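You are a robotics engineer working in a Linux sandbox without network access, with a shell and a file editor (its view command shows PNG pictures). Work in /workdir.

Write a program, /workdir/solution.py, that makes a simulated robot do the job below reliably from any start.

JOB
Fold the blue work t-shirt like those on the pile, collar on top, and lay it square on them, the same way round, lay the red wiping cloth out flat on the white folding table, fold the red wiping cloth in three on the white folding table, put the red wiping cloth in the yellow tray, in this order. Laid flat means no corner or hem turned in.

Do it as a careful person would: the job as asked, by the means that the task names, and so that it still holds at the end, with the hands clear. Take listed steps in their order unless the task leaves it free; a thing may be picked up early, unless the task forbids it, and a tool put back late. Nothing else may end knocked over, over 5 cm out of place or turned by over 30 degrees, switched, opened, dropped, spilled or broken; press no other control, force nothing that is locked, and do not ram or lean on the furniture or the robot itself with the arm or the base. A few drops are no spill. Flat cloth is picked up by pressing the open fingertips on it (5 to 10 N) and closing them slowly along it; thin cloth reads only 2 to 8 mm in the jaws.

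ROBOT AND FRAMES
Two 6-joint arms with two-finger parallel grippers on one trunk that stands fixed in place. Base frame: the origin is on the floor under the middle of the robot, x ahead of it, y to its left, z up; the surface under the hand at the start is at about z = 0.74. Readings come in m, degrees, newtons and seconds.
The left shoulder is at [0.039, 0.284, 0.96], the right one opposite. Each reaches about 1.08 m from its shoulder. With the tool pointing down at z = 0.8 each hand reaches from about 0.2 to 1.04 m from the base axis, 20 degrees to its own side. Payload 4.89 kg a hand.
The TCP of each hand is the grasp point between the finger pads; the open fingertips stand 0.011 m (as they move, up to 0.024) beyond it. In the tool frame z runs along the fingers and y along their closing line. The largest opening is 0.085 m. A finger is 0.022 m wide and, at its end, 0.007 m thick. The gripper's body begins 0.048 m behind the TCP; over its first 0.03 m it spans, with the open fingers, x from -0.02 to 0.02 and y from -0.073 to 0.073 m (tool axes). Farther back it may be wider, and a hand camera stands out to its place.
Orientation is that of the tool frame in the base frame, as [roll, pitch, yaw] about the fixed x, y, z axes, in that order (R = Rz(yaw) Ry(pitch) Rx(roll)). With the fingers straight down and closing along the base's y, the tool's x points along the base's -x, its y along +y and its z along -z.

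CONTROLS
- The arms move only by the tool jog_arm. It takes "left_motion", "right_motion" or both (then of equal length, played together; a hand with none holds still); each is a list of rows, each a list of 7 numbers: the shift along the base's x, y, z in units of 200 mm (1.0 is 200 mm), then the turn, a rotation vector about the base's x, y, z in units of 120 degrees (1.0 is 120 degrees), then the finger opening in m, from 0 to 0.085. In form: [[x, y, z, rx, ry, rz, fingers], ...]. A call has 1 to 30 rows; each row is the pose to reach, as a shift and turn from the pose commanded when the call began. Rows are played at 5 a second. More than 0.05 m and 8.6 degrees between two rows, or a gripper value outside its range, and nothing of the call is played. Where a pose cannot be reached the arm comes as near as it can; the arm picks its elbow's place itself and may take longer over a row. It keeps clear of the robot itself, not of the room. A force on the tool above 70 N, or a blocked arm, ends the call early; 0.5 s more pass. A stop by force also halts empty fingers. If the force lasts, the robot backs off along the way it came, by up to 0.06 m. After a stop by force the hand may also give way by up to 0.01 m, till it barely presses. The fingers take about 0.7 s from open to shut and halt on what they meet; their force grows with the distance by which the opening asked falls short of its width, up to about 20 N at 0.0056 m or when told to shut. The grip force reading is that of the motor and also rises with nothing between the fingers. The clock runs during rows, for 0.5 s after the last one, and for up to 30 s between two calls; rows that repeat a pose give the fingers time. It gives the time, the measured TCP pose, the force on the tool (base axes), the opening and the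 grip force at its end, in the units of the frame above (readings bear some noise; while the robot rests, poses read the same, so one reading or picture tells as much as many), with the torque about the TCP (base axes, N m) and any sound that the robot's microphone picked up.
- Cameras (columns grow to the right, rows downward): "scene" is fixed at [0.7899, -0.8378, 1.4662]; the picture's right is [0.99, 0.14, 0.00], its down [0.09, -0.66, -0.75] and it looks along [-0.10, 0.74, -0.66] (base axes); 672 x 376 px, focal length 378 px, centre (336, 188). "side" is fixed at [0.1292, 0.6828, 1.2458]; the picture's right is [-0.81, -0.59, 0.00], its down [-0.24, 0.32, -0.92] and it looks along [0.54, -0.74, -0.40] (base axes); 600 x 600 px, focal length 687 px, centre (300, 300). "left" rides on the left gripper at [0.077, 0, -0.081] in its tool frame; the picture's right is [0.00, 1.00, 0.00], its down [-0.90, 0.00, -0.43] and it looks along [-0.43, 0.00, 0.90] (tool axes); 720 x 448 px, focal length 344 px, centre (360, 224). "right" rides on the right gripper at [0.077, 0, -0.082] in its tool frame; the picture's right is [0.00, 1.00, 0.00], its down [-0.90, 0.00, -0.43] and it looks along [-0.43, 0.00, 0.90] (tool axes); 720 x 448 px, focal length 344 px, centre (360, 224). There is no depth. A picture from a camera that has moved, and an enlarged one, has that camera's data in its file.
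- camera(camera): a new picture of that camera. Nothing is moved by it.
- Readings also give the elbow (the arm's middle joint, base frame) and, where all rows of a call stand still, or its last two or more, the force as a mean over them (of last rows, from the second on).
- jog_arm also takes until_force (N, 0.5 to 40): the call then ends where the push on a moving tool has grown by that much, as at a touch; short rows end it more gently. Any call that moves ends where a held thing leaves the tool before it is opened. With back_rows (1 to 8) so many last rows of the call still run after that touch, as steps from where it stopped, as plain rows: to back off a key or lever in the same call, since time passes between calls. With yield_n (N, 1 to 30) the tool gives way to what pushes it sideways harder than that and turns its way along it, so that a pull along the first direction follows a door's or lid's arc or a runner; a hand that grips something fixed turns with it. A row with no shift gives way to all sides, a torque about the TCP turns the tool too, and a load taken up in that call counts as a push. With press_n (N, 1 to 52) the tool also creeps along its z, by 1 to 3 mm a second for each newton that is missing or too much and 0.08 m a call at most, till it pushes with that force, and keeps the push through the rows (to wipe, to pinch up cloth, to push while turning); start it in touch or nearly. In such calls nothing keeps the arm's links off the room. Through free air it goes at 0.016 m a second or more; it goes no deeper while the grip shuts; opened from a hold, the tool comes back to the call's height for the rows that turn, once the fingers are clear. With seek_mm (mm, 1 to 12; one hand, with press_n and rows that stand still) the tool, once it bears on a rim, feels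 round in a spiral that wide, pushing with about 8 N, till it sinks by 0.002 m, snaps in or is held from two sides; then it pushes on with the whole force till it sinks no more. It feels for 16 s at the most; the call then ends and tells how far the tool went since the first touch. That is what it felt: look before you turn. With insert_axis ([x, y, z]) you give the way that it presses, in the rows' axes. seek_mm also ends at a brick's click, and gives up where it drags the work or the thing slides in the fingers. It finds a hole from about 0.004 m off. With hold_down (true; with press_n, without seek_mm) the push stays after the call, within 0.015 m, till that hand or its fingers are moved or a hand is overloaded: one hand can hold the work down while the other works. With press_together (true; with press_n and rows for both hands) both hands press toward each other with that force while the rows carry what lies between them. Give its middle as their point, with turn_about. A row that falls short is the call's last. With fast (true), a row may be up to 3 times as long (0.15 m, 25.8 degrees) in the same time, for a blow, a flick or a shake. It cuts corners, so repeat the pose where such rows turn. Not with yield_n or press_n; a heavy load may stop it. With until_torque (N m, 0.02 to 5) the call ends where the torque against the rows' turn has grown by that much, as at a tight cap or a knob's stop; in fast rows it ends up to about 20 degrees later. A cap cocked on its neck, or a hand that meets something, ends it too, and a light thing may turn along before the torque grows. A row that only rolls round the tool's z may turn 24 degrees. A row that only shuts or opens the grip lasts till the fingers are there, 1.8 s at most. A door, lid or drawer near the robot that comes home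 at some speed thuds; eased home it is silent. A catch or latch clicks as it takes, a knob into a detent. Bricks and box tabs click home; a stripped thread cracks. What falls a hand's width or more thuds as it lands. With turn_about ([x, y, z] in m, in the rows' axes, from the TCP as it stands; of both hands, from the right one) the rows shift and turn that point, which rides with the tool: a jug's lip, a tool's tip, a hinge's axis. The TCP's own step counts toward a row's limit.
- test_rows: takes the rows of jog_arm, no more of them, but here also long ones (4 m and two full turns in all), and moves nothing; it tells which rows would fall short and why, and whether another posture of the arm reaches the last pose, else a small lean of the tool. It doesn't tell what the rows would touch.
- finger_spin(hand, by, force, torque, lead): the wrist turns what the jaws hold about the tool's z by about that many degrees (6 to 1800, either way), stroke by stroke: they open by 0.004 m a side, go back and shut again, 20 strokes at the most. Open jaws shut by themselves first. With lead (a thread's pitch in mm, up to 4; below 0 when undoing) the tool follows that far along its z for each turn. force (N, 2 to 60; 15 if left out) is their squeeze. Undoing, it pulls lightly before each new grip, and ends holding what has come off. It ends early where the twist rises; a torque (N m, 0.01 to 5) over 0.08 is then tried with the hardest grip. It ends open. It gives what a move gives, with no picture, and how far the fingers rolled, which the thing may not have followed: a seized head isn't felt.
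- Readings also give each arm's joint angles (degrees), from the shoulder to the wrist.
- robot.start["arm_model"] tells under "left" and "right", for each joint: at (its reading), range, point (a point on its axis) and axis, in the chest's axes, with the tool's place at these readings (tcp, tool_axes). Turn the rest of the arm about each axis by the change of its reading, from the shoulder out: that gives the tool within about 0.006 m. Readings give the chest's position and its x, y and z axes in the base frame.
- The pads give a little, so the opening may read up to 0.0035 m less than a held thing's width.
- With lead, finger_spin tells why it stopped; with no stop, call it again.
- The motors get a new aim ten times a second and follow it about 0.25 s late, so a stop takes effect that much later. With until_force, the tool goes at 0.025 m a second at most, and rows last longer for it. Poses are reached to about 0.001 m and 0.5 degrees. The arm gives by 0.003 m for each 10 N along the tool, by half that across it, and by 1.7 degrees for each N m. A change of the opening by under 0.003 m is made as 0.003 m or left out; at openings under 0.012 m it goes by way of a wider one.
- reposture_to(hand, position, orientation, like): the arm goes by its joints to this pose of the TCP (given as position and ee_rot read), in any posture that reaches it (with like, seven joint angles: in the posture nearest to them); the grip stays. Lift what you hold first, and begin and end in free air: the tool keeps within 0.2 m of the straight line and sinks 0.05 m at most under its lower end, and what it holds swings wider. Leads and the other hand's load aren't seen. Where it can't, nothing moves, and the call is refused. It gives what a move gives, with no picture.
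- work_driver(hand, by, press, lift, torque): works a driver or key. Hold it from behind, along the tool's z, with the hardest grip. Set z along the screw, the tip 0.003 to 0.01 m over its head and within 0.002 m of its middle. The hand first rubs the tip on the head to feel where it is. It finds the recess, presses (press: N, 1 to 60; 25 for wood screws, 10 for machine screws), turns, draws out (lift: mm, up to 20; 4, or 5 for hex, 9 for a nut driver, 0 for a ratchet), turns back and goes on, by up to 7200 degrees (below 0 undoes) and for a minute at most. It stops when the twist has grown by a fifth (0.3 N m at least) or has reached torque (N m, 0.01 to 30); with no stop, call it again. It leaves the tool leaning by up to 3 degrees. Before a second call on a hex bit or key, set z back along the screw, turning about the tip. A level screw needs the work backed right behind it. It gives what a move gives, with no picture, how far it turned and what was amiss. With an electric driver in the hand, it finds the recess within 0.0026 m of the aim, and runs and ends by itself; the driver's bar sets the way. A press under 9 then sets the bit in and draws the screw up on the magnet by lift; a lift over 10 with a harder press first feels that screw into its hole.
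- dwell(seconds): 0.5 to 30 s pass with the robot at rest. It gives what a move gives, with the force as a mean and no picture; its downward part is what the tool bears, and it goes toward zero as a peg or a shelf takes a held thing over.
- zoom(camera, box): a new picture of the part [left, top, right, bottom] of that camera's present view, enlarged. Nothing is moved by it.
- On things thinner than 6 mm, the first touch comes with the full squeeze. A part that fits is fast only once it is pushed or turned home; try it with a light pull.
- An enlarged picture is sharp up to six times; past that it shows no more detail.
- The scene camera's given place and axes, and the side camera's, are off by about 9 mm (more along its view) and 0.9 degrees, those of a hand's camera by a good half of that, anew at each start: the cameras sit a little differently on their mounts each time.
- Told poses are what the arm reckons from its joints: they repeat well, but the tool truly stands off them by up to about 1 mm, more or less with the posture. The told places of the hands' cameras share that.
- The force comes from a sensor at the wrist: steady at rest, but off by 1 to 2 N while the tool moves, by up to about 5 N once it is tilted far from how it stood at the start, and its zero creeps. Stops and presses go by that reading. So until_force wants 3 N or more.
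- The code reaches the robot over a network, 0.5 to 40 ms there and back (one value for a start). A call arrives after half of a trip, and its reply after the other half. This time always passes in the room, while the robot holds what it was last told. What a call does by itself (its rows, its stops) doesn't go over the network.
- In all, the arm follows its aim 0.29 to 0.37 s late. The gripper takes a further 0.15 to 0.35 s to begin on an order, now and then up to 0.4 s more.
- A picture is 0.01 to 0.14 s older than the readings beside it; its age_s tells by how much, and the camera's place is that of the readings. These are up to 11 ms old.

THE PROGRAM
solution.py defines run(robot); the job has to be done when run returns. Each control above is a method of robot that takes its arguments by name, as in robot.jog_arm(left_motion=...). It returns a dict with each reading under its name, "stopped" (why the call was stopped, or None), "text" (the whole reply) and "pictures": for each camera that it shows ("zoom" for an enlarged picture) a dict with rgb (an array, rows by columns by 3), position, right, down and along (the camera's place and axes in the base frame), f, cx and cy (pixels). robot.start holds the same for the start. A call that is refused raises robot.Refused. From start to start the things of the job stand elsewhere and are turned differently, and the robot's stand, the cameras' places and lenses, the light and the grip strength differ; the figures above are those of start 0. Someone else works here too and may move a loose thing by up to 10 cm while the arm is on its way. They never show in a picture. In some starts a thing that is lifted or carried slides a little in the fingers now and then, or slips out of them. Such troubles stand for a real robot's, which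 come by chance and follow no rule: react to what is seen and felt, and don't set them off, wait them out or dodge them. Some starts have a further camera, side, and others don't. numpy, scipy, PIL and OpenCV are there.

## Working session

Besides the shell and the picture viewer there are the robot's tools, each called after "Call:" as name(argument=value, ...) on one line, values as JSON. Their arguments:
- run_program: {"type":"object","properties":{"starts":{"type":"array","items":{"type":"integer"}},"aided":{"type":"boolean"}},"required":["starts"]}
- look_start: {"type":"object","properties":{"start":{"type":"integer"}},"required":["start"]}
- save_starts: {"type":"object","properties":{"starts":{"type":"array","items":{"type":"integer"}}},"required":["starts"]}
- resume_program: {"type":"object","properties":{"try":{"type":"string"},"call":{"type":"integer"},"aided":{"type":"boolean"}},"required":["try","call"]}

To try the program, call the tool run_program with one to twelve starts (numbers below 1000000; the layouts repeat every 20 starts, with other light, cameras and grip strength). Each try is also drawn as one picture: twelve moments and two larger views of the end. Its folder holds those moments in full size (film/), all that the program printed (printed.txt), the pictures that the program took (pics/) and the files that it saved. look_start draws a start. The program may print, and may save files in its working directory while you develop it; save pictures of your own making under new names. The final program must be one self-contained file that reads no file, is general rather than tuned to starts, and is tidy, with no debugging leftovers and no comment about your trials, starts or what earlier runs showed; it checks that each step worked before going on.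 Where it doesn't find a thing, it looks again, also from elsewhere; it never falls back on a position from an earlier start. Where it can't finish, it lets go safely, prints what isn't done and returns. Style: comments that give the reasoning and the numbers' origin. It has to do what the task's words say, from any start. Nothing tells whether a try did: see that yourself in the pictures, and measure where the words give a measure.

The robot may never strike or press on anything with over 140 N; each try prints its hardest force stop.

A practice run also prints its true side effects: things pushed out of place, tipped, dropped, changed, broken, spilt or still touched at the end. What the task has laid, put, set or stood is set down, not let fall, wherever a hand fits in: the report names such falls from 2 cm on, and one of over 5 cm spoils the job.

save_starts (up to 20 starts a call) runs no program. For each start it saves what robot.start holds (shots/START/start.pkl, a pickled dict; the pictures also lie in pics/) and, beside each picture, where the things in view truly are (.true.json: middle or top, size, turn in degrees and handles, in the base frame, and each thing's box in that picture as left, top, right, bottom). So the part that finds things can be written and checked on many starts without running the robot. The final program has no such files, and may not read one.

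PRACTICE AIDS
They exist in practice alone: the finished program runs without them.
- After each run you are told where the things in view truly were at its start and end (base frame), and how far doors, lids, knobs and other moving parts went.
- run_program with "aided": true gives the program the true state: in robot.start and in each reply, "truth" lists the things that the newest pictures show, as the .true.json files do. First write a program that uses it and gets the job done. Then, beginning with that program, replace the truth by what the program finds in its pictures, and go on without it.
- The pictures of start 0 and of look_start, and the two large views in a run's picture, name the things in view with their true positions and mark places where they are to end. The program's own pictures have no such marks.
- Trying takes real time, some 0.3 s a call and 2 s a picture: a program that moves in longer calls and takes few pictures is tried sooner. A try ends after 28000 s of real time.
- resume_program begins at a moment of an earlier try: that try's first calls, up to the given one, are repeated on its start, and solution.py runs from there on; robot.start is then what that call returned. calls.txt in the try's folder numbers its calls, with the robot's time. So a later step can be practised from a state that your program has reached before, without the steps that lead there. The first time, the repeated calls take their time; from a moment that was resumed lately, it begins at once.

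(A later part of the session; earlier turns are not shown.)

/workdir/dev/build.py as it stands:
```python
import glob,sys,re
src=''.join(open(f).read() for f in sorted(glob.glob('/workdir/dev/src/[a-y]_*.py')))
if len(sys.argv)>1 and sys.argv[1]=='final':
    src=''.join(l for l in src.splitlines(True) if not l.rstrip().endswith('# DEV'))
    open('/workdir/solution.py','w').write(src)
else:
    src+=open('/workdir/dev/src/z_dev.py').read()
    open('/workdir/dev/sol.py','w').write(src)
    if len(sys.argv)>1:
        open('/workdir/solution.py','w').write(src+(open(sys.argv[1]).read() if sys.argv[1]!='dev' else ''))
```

```bash
cd /workdir/dev; cat src/e_tray.py src/f_run.py src/z_dev.py; cat strips.py; cat zfold.py
```

```text
def fold_in_three(arms, box):
    """Folds the flat cloth like a Z: its far third is carried over the middle one onto the near one."""
    frame, half = box.frame, box.width / 2 - 0.042
    third = (box.length + 2 * FRINGE) / 3
    arms.pinch_from_above(**abreast(frame, box.length / 2 - (box.length + box.width) / 6 - 0.001, half, 0.005, 0.05))
    # The pinched line swings round the lower crease. It is 0.024 m short of a third away from it,
    # since that much of the middle layer is inside the fingers; leaning, they lay this ridge down too.
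    crease, radius = -third / 2 + 0.008, third - 0.024
    arc = ((0.7, 0.5 * radius, 0), (0, 0.85 * radius, -12), (-0.65, 0.6 * radius, -23), (-0.9, 0.018, -35))
    arms.follow(*[abreast(frame, crease + ahead * radius, half + 0.001, up, tilt=tilt) for ahead, up, tilt in arc],
                step=0.02)
    out = {hand: arms.tip(hand) - 0.04 * arms.turn(hand).apply(UP) for hand in HANDS}
    arms.move(**{hand: [Pose(gap=0.035)] * 3 + [Pose(out[hand]), Pose(out[hand] + 0.08 * UP)] for hand in HANDS})


def is_third(strip, flat, least_fill):
    """Whether the strip is rectangular, as long as the flat cloth was wide and about a third as deep."""
    depth, width = sorted(strip.box[1:])
    return fill(strip) > least_fill and abs(width - flat.width) < 0.025 and 0.29 < depth / flat.length < 0.45


def look_at_tray(eyes, near):
    """The tray's rim as a rectangle whose length points ahead or to the left."""
    box = fit_box(eyes.find("yellow", near, TRAY_RIM, "the tray")[0], 45, 90)
    if box.length < box.width:
        box = Box(Frame(box.frame.origin, box.frame.yaw + 90), box.width, box.length)
    box = box._replace(frame=Frame(box.frame.origin, (box.frame.yaw + 45) % 180 - 45))
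    note('tray', box.frame.origin, box.frame.yaw, box.length, box.width, say=True)  # DEV
    return box


def slide_tray(arms, eyes, tray, goal):
    """Takes the tray by the middle of a long wall and slides it to `goal`. Returns it as it is seen then."""
    for _ in range(4):
        shift = goal - tray.frame.origin
        if np.linalg.norm(shift) < 0.02:
            return tray
        # The narrow opening keeps the inner finger off a cloth in the tray.
        grip = touching(at(tray.frame.place(0, tray.width / 2 - 0.002), TRAY_RIM / 2), tool(tray.frame.yaw), 0.026)
        arms.move(right=from_above(grip))
        arms.move(feel=dict(until_force=5), right=grip)
        if arms.tip("right")[2] < grip.tip[2] + 0.004:
            arms.move(right=[Pose(gap=0), Pose()])
        if arms.holds("right"):
            with suppress(Interrupted):
                arms.move(step=0.025, right=[Pose(arms.tip("right") + np.r_[shift, 0]), Pose()])
        arms.move(right=[Pose(gap=0.026), Pose(), Pose(arms.tip("right") + 0.1 * UP)])
        tray = look_at_tray(eyes, tray.frame.origin + arms.tip("right")[:2] - grip.tip[:2])
    raise Unfinished("the tray can't be slid")


def dock_for(tray, strip):
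    """Where both hands reach into the tray: to the strip's right if the tray points ahead, else beyond the strip."""
    clear = 0.03 + sum(abs(box.frame.u) * box.length / 2 + abs(box.frame.v) * box.width / 2 for box in (tray, strip))
    if tray.frame.yaw < 45:
        return np.array([min(tray.frame.origin[0], 0.68), strip.frame.origin[1] - clear[1]])
    return np.array([strip.frame.origin[0] + clear[0], -0.1])


def pinch_strip(arms, frame, edge, half, gap):
    """Pinches all three layers of the strip at u = edge, with the outer fingers on the table beyond it.

    Those fingers push the lower crease up with the top layer. So that they don't ride over it, the
    hands shut in five stages and tilt ever more: the inner fingers stand 2.5 mm higher, on the layers.
    """
    closing = {hand: [] for hand in HANDS}
    for left_open in np.linspace(gap, 0, 6)[1:]:
        for hand, pose in abreast(frame, edge, half, 0, tilt=np.degrees(0.0025 / (left_open + 2 * FINGER))).items():
            closing[hand] += [Pose(turn=pose.turn), Pose(gap=left_open)]
    # Three layers, doubled, read 6 to 10 mm; the top one alone reads 4 mm at most.
    arms.pinch_from_above(closing, 0.0045, **abreast(frame, edge, half, 0.008, gap, tilt=2))
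    note('gaps', arms.gap('left'), arms.gap('right'), say=True)  # DEV


def lay_in_tray(arms, strip, tray):
    """Lifts the strip by its far edge, lets it hang and draws it out along the tray's floor."""
    frame, half, gap = strip.frame, strip.width / 2 - INSET, 0.065
    depth = strip.length + 2 * FRINGE
    edge = depth / 2 + 0.006 - gap / 2   # the outer fingers come down 6 mm off the strip
    pinch_strip(arms, frame, edge, half, gap)
    turned = tray.frame.yaw < 45
    goal = Frame(tray.frame.origin, tray.frame.yaw + (90 if turned else -90))
    goal = Frame(goal.place(-0.016, 0), goal.yaw)   # the ridge in the fingers unfolds by that much

    def station(place, u, up, gap=None):
        # One behind the other, the hands lean apart to let the arms pass.
        return abreast(place, u, half + 0.001, up, gap, lean=8 * turned)

    way = [Frame(frame.origin + share * (goal.origin - frame.origin), frame.yaw + share * (goal.yaw - frame.yaw))
           for share in (0.25, 0.5, 0.75, 1)]
    start, hanging = -depth / 2 + 0.015, depth + 0.006 - gap + TRAY_FLOOR
    arms.follow(station(frame, edge - 0.02, 0.04), station(frame, -0.03, depth + 0.04),
                *[station(place, start, depth + TRAY_RIM + 0.02) for place in way], step=0.03)
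    note('gaps', arms.gap('left'), arms.gap('right'), say=True)  # DEV
    arms.follow(station(goal, start, hanging + 0.02), station(goal, start + 0.025, hanging - 0.005),
                station(goal, edge - 0.01, 0.03 + TRAY_FLOOR), station(goal, edge, 0.012 + TRAY_FLOOR), step=0.02)
    # The fingers ease outward as they open, just above the floor, so that the ridge spreads again.
    arms.follow(*[station(goal, edge + 0.015 * share, 0.012 + TRAY_FLOOR, gap * share)
                  for share in np.linspace(0.25, 1, 6)])
    arms.lift_off(*HANDS)


def is_inside(cloth, tray):
    u, v = tray.frame.local(MAP[cloth.mask])
    return abs(u).max() < tray.length / 2 and abs(v).max() < tray.width / 2


def put_in_tray(arms, eyes, strip, tray, spot):
    """Only both hands keep the fold, and the left one can't reach the tray: so it is slid near, then back."""
    tray = look_at_tray(eyes, tray.frame.origin)
    home = tray.frame.origin
    tray = slide_tray(arms, eyes, tray, dock_for(tray, strip))
    try:
        lay_in_tray(arms, look_at_cloth(eyes, strip.frame.origin).box, tray)
    except Interrupted as trouble:
        note('trouble', trouble, say=True)  # DEV
        arms.let_go()
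    arms.move(left=rest("left", spot))
    return slide_tray(arms, eyes, look_at_tray(eyes, tray.frame.origin), home)


def tidy_cloth(arms, eyes, cloth_near, tray_near, spot, done):
    """Lays the cloth flat, folds it and puts it in the tray; starts over where the fold doesn't come out or last."""
    tray = look_at_tray(eyes, tray_near)
    cloth = look_at_cloth(eyes, cloth_near)
    for tries_left in (2, 1, 0):
        if tries_left < 2 - P.get('redo', 9): return  # DEV
        done -= {FOLD_CLOTH, INTO_TRAY}
        cloth = flatten_cloth(arms, eyes, cloth, spot)
        if is_flat(cloth, strict=False):
            done.add(LAY_FLAT)
        elif openness(cloth) < 0.9:
            raise Unfinished("the wiping cloth doesn't come open")
        try:
            # From 0.06 m left of the middle on, the left hand also reaches a tray that stands beside the cloth.
            cloth = square_up(arms, eyes, cloth, np.array([spot[0], max(spot[1], 0.06)]))
            if tries_left and openness(cloth) < 0.94:
                continue
            fold_in_three(arms, cloth.box)
        except Interrupted as trouble:
            note('trouble', trouble, say=True)  # DEV
            arms.let_go()
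        arms.move(left=rest("left", spot))
        flat = cloth.box
        cloth = look_at_cloth(eyes, flat.frame.place(-flat.length / 3, 0))
        if not is_third(cloth, flat, 0.88):
            continue
        done.add(FOLD_CLOTH)
        tray = put_in_tray(arms, eyes, cloth.box, tray, spot)
        cloth = look_at_cloth(eyes, tray.frame.origin)
        if is_inside(cloth, tray):
            done.add(INTO_TRAY)
            if is_third(cloth, flat, 0.78):
                return
        done.discard(FOLD_CLOTH)


# ---------------------------------------------------------------------------- the job

def first_guess(eyes, views, colour, otherwise):
    found = patches(opened(eyes.chart(views, colour, 0.02)[0], 0.01), 0.008)
    return MAP[found[0]].mean(axis=0) if found else otherwise


def run(robot):
    arms = Arms(robot)
    eyes = Eyes(arms)
    done = set()
    try:
        shirt, pile, views = find_shirt_and_pile(eyes)
        note('errors', repr({h: list(map(float, e.round(5))) for h, e in eyes.error.items()}))  # DEV
        if fold_shirt(arms, eyes, shirt, pile):
            done.add(FOLD_SHIRT)
        # Where the shirt's body lay, the table is free now; both hands work best straight ahead.
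        x, y = shirt.frame.origin
        spot = np.array([max(0.55, x - 0.232), np.clip(0, y - 0.15, y + 0.05)])
        tidy_cloth(arms, eyes, first_guess(eyes, views, "red", spot), first_guess(eyes, views, "yellow", spot), spot, done)
    except (Unfinished, Interrupted, robot.Refused) as trouble:
        print("Stopped:", trouble)
        import traceback; print(' | '.join('%s:%d' % (x.name, x.lineno) for x in traceback.extract_tb(trouble.__traceback__)[1:]))  # DEV
        note('errors', repr({h: list(map(float, e.round(5))) for h, e in eyes.error.items()}))  # DEV
        with suppress(Interrupted, robot.Refused):
            arms.let_go()
    for step in STEPS:
        if step not in done:
            print("Not done:", step)


import time as _time
_T = [_time.time()]
def note(*a, say=False):
    s = ' '.join(np.array2string(np.asarray(x), precision=3, suppress_small=True) if isinstance(x, (np.ndarray, float)) else str(x) for x in a)
    with open('log.txt', 'a') as f:
        print(s, file=f)
    if say and not P.get("quiet"):
        print(s)
def trace(arms, part, feel):
    r = arms.reading; t = _time.time()
    extra = r['text'].split('chest axes')[1].split('\n', 1)[1:]
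    note('%5.1f real %3.0f rows %2d' % (r['clock'], t - _T[0], len(next(iter(part.values()))) - 1),
         *['%s %s err %.3f F %s gap %.4f' % (h[0], arms.tip(h).round(3), np.linalg.norm(arms.tip(h) - p[-1].tip), r[h + '_wrist_force'], r[h + '_finger_gap']) for h, p in part.items()],
         feel or '', r['stopped'] or '', extra or '')
    _T[0] = t
P = dict(quiet=True, inset=0.03)
_last = {}
def tell(reply):
    for t in reply.get('truth') or []:
        if t['name'] in ('blue work t-shirt', 'red wiping cloth') or 'folded' in t['name'] or t['name'] == 'yellow tray':
            k = t['name'] + (str(t['centre'][2] > 0.76) if 'folded' in t['name'] else '')
            s = ' '.join('%s %s' % (n, t[n]) for n in ('centre', 'yaw', 'own_corners', 'corners', 'neck', 'top_z', 'lies_open') if n in t)
            if _last.get(k) != s:
                _last[k] = s; note('   TRUTH', t['name'][:9], s)
def variant():
    import os
    for k in range(100):
        try: os.mkdir('/workdir/dev/var/%d' % k); return k
        except FileExistsError: pass
def load_errors(eyes, run=None):
    import glob, os
    start = os.getcwd().split('_')[-1]
    for d in sorted(glob.glob("/workdir/runs/*_%s" % start), reverse=True):
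        try:
            e = eval([l for l in open(d + '/log.txt') if l.startswith('errors')][-1][7:])
            if any(e['left']): eyes.error = {h: np.array(x) for h, x in e.items()}; return
        except Exception: pass
    print('no calibration')
def shove(arms):
    t = [t for t in arms.robot.start['truth'] if t['name'] == 'blue work t-shirt'][0]['centre']
    tx, ty = t[0] - 0.013, t[1] + 0.002
    g = touching(at((tx, ty), 0.006), tool(-45), 0.06)
    arms.move(left=from_above(g), right=RIGHT_REST); arms.pinch(left=g)
    x = min(tx + 0.2, 0.82)
    arms.move(left=[Pose(at((tx, ty + 0.1), 0.42), tool(0, 30)), Pose(at((x, ty + 0.4), 0.42), tool(0, 40)), Pose(at((x, ty + 0.4), 0.1), tool(0, 10)), Pose(gap=OPEN), Pose(), Pose(), Pose(at((0.55, ty + 0.3), 0.25), tool())])
    return tx, ty
def guarded(f):
    def run(robot):
        arms = Arms(robot); eyes = Eyes(arms)
        try: f(arms, eyes)
        except Exception as e:
            import traceback; print(' | '.join('%s:%d' % (x.name, x.lineno) for x in traceback.extract_tb(e.__traceback__)[1:]), repr(e))
        note('errors', repr({h: list(map(float, e.round(5))) for h, e in eyes.error.items()}))
    return run
"""strips.py RUN...: the strip before the carry and in the tray"""
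import sys,glob,re; sys.path.insert(0,'/workdir/dev')
from oview import *
import sol
class E: pass
ims=[]
for d in sys.argv[2:]:
    got=[f for f in sorted(glob.glob(d+'/pics/*right.png')) if abs(load(f)['position'][2]-1.28)<0.004 and not f.endswith('000_right.png')]
    kinds=[l for l in open(d+'/log.txt') if re.match(r'(cloth|tray) \[|gaps',l)]
    looks=[]; first=None
    for l in kinds:
        if l.startswith('gaps'):
            if first is None: first=len(looks)-1
        else: looks.append(l)
    if first is None: continue
    cl=[k for k,l in enumerate(looks) if l.startswith('cloth')]
    after=[k for k in cl if k>first]
    for k in [first]+after[:1]:
        c=np.array(list(map(float,re.match(r'cloth \[ *([-\d.]+) +([-\d.]+)',looks[k]).groups())))
        # the picture whose red patch is nearest that place, from index k on
        for f in got[k:]:
            p=load(f); v=sol.View('right',p); e=E(); e.error={h:np.array(x) for h,x in errs(f).items()}
            o=sol.outline_of(e,v,'red',0.003)
            if o is not None and np.linalg.norm((o.max(0)+o.min(0))/2-c)<0.02: break
        im=crop(f,c[0],c[1],0.745,0.17,0.0009 if len(sys.argv)<7 else 0.0013); cv2.putText(im,d[-7:],(3,14),0,0.5,(0,255,255),1); ims.append(im)
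sheet(ims,int(sys.argv[1]))
"""zfold.py COLS RUN...: the cloth before and after each Z-fold"""
import sys,glob,re; sys.path.insert(0,'/workdir/dev')
from oview import *
import sol
class E: pass
ims=[]
for d in sys.argv[2:]:
    got=[f for f in sorted(glob.glob(d+'/pics/*right.png')) if abs(load(f)['position'][2]-1.28)<0.004 and not f.endswith('000_right.png')]
    e=E(); e.error={h:np.array(x) for h,x in errs(got[0]).items()}
    A=[]
    for f in got:
        o=sol.outline_of(e,sol.View('right',load(f)),'red',0.003)
        A.append((0,None) if o is None or len(o)<10 else (cv2.contourArea(o.astype('f4')),(o.max(0)+o.min(0))/2))
    for k in range(1,len(got)):
        if A[k-1][0]>0.07 and 0.018<A[k][0]<0.036:
            for j in (k-1,k):
                im=crop(got[j],*A[k-1][1],0.745,0.175,0.00135); g=cv2.cvtColor(im,cv2.COLOR_BGR2LAB); g[...,0]=cv2.createCLAHE(3,(2,2)).apply(g[...,0]); ims.append(cv2.cvtColor(g,cv2.COLOR_LAB2BGR))
sheet(ims,int(sys.argv[1]))
```

```bash
cd /workdir/dev; python3 build.py; python3 strips.py 6 ../runs/088_*; ls -la m.png
```

```text
-rw-r--r-- 1 agent agent 2442049 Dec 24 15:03 m.png
```

View /workdir/dev/m.png

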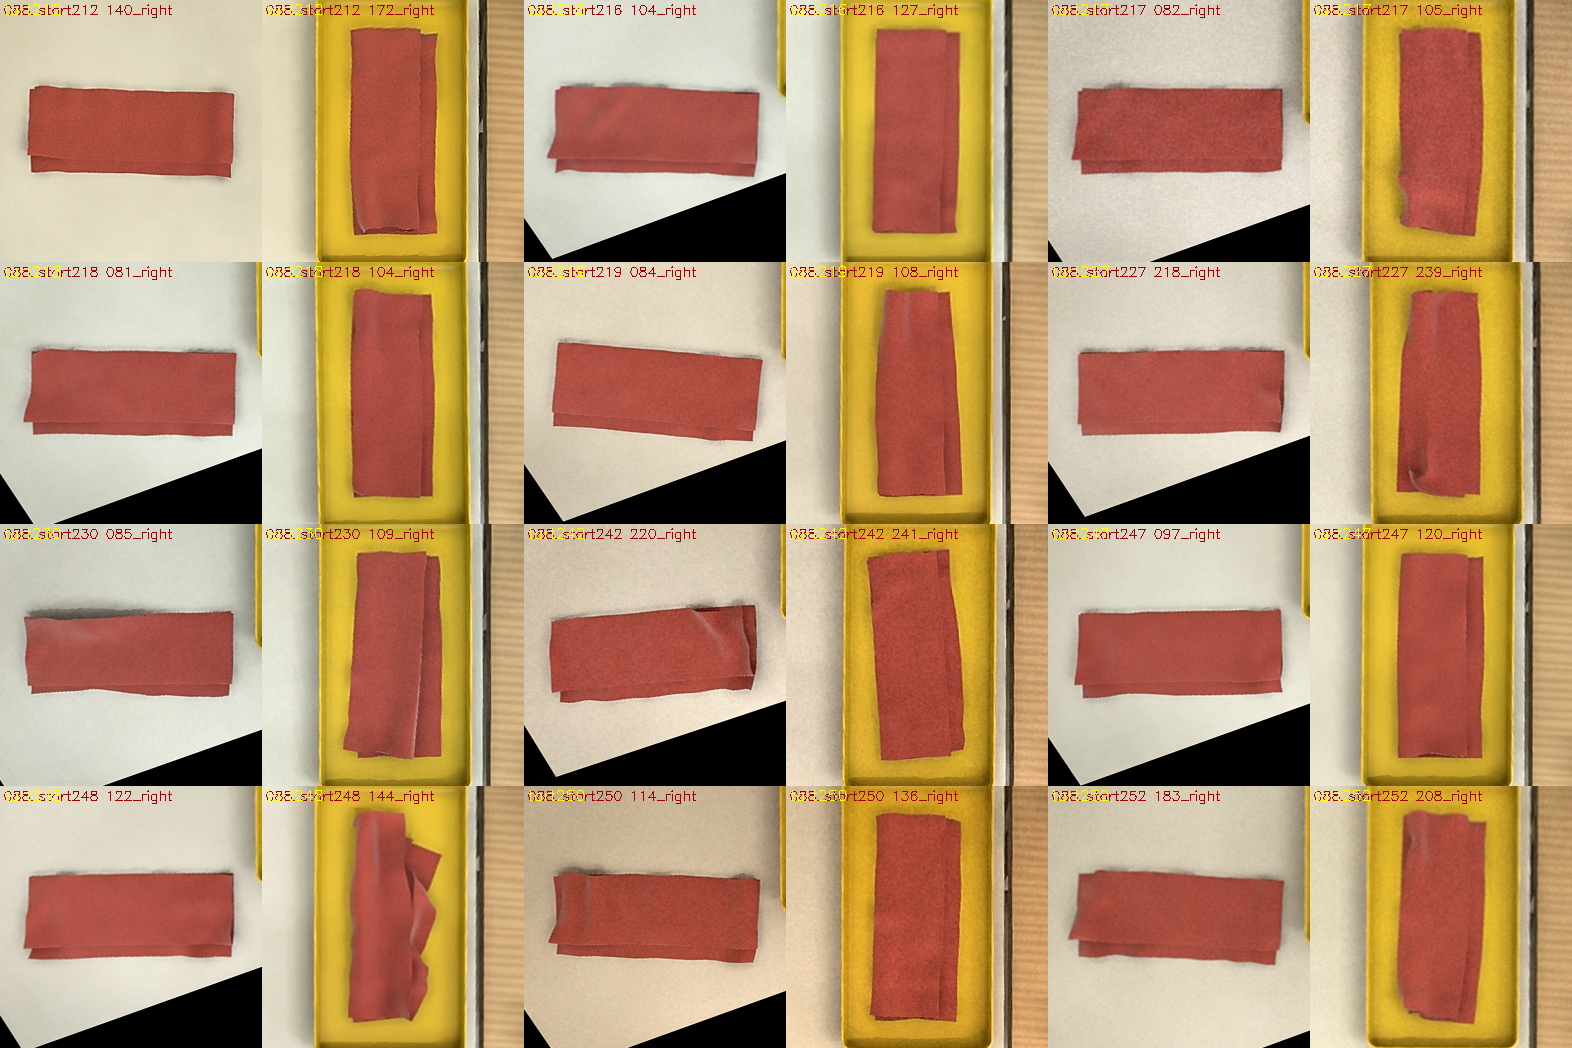

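```bash
cd /workdir; for r in 076 077 078 079 080 081 082 083 084 087; do python3 dev/cl.py runs/${r}_* 2>/dev/null | awk -v r=$r '{n=NF; printf "%s %s %s %s %s\n", r, $1, $(n-2), $(n-1), $n}'; done | column -c 200
```

```text
bash: column: command not found
awk: cmd. line:1: (FILENAME=- FNR=1) fatal: attempt to access field -1
awk: cmd. line:1: (FILENAME=- FNR=1) fatal: attempt to access field -1
awk: cmd. line:1: (FILENAME=- FNR=1) fatal: attempt to access field -1
```

```bash
cd /workdir/dev; python3 strips.py 6 ../runs/084_*
```

```text
(no output)
```

View /workdir/dev/m.png

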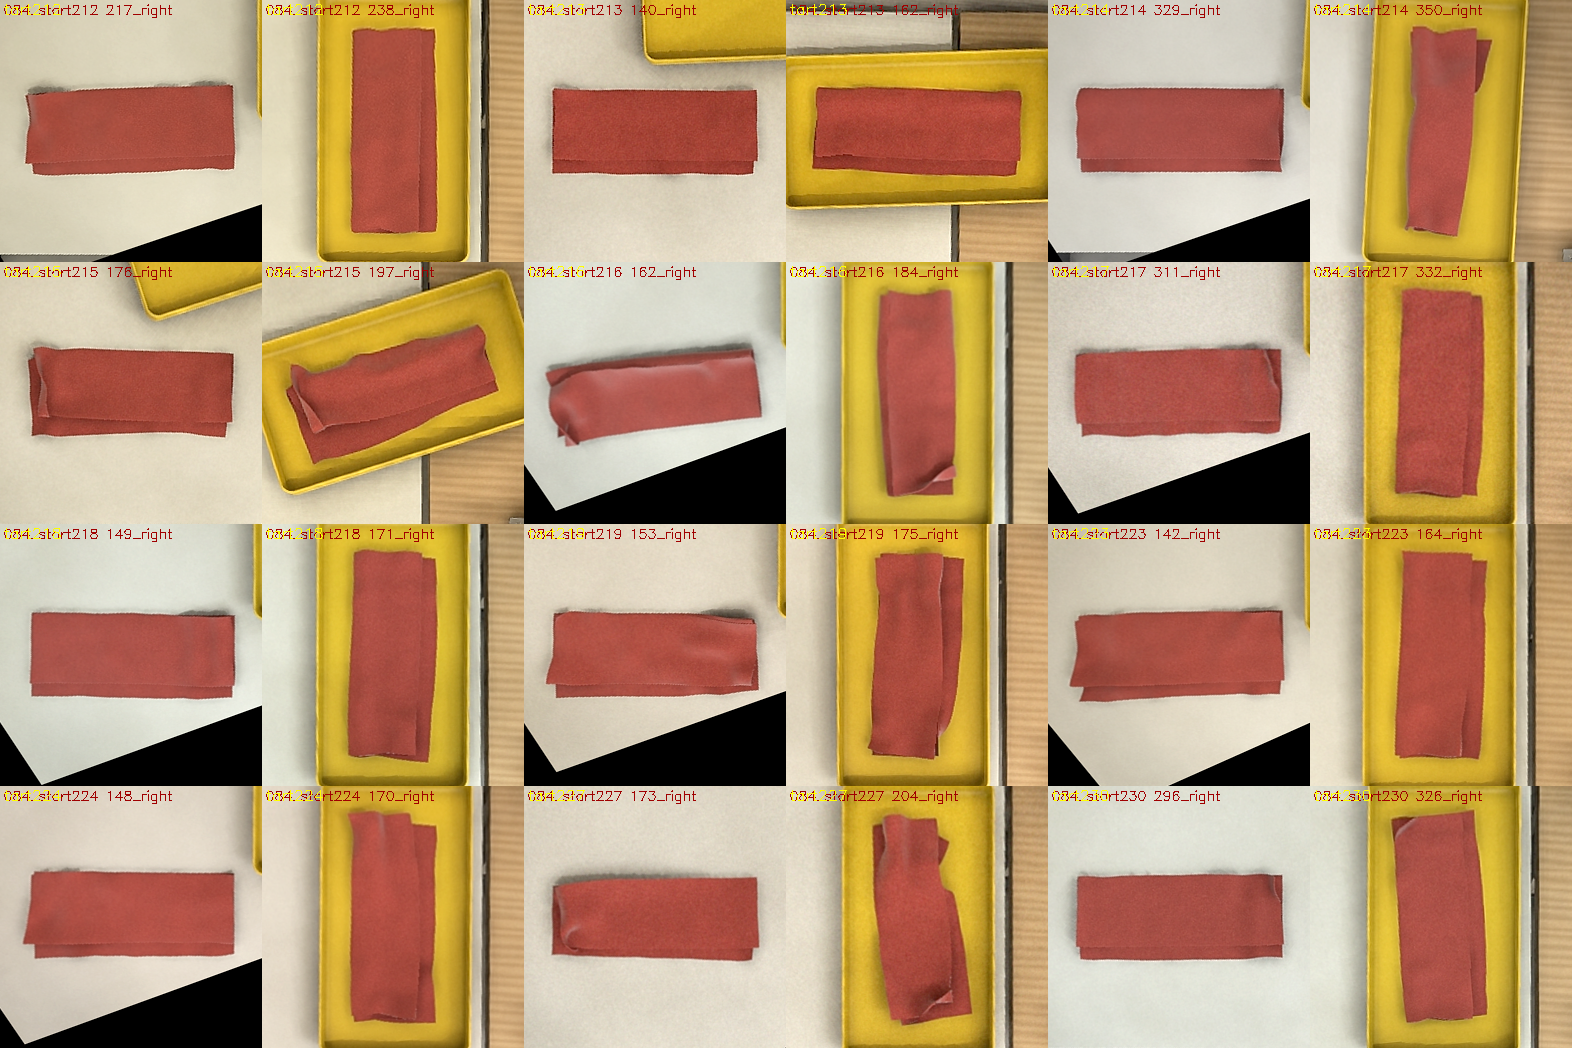

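```bash
cd /workdir; for r in 076 077 078 079 080 081 082 083 084 087; do python3 dev/cl.py runs/${r}_* 2>/dev/null | python3 -c "
import sys,re
out=[]
for l in sys.stdin:
    m=re.search(r'(start\d+).*?(g\d+/\d+ g\d+/\d+ .*)$',l)
    if m: out.append(m.group(1)[5:]+' '+m.group(2)[:40])
print('$r',' | '.join(out))"; done; grep -l . runs/084_start214/printed.txt | head -1; tail -3 runs/084_start214/log.txt | cut -c1-300
```

```text
076 31 g9/3 g8/6 259f76
077 
078 
079 12 g8/7 g7/7 285f96 v1 g8/11 g6/9 275f90 v2 | 13 g6/7 g6/7 285f96 v2 g8/5 g8/5 282f95 v0  | 14 g8/6 g7/6 284f96 v0 g8/7 g8/7 291f94 v1  | 15 g13/8 g8/8 285f96 v1 g11/12 g11/11 289f9 | 16 g6/7 g6/6 285f98 v2 g14/12 g14/6 291f95  | 17 g8/5 g7/3 285f96 v1 g5/8 g5/7 291f95 v2  | 18 g8/9 g7/7 287f97 v2 g13/9 g13/6 279f91 v | 19 g7/9 g7/8 288f96 v1 g7/13 g6/11 283f95 v | 20 g10/12 g10/4 282f96 v2 g14/8 g14/4 254f8 | 21 g6/7 g5/5 265f91 v0 g8/8 g8/7 261f89 v1  | 22 g7/13 g6/12 273f95 v0 g8/14 g8/14 266f91 | 23 g7/8 g6/6 283f97 v0 g8/8 g8/8 291f93 v1 
080 200 g6/8 g6/7 266f95 | 203 g9/8 g6/8 275f96 | 204 g4/4 g3/4 229f93 | 205 g7/7 g6/4 256f89 | 206 g7/10 g6/6 259f92 | 207 g7/19 g6/7 255f93 | 208 g8/9 g7/7 266f96 | 209 g6/8 g5/8 272f95 | 210 g8/10 g7/6 263f92 | 211 g3/7 g3/7 255f93
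081 13 g6/7 g6/7 270f96 | 14 g7/7 g7/6 277f96 | 200 g13/8 g6/8 212f82 | 201 g7/7 g6/6 274f96 | 202 g7/6 g6/6 274f96 | 21 g6/4 g6/4 251f90 | 211 g7/6 g7/5 238f90 | 24 g6/4 g5/4 231f92 | 30 g8/8 g7/7 249f91 | 32 g8/7 g6/6 268f95 | 33 g8/9 g8/8 230f94 | 35 g7/8 g6/4 226f92
082 
083 14 g9/8 g7/7 288f93 | 19 g9/7 g5/6 320 | 200 g8/8 g7/7 360 | 203 g6/7 g6/7 337 | 204 g6/5 g6/4 327 | 21 g7/7 g7/7 344 | 211 g5/5 g5/5 353 | 24 g6/5 g4/3 224f89 | 27 g9/7 g6/6 341 | 32 g7/8 g6/7 350 | 33 g11/10 g8/10 339 | 35 g10/8 g6/7 325
084 212 g7/6 g6/6 272f96 | 213 g8/7 g6/7 274f95 | 214 g14/7 g4/6 202f80 | 215 g3/6 g3/6 263f82 | 216 g9/9 g4/4 238f92 | 217 g7/8 g6/6 271f95 | 218 g8/8 g6/7 274f94 | 219 g9/4 g6/4 266f91 | 223 g7/7 g7/7 274f95 | 224 g9/8 g7/7 272f94 | 227 g3/6 g3/5 249f87 | 230 g7/10 g6/6 275f95
087 240 g5/5 g5/5 276f93 | 247 g6/7 g5/4 247f94 | 255 g7/6 g5/5 263f92
tray [ 0.873 -0.419] -3.25 0.348 0.191
686.8 real   2 rows  2 r [ 0.753 -0.42   1.179] err 0.001 F [0.5, 0.1, -0.3] gap 0.0851   
cloth [ 0.88  -0.414] area 0.0202 box -5.75 0.263 0.096 fill 0.797 shade 0 corners
```

```bash
cd /workdir/dev; cp -r src src_bak7; python3 build.py final; awk 'length>120{print FILENAME":"FNR": "length": "$0}' ../solution.py; wc ../solution.py; python3 -m pyflakes ../solution.py 2>&1 | head; which pylint flake8 pycodestyle; cat e15.py; cat e3.py
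```

```text
../solution.py:171: 122:             count = min(len(list(takewhile(lambda pose: (pose.turn * poses[0].turn.inv()).magnitude() < 2.9, poses[:31])))
../solution.py:847: 123:     """Which hem of the corner runs toward the point, 1 left or -1 right of `inward`, and by how many degrees it misses."""
../solution.py:1006: 122:                   for ahead, up in ((0.17, 0.3), (0.15, 0.23), (-0.13, 0.04), (-0.16, 0.035), (-0.155, 0.01))], step=0.04)
../solution.py:1333: 123:         tidy_cloth(arms, eyes, first_guess(eyes, views, "red", spot), first_guess(eyes, views, "yellow", spot), spot, done)
 1340  8743 68909 ../solution.py
python3.13: No module named pyflakes

P.update(rounds=9, redo=0, twice=True, zs=[0.006, 0.012][variant() % 2]); note('variant', int(P['zs'] * 1000))

@guarded
def run(arms, eyes):
    load_errors(eyes)
    tx,ty=shove(arms)
    spot = np.array([max(0.55,tx-0.067), np.clip(0,ty-0.15,ty+0.05)])
    done = set()
    P.update(rounds=8, redo=0)
    tidy_cloth(arms, eyes, np.array([tx-0.12, ty-0.37]), np.array([tx+0.16, ty-0.53]), spot, done)
    print(len(done))which: no pylint in (/usr/local/sbin:/usr/local/bin:/usr/sbin:/usr/bin:/sbin:/bin)
which: no flake8 in (/usr/local/sbin:/usr/local/bin:/usr/sbin:/usr/bin:/sbin:/bin)
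which: no pycodestyle in (/usr/local/sbin:/usr/local/bin:/usr/sbin:/usr/bin:/sbin:/bin)
```

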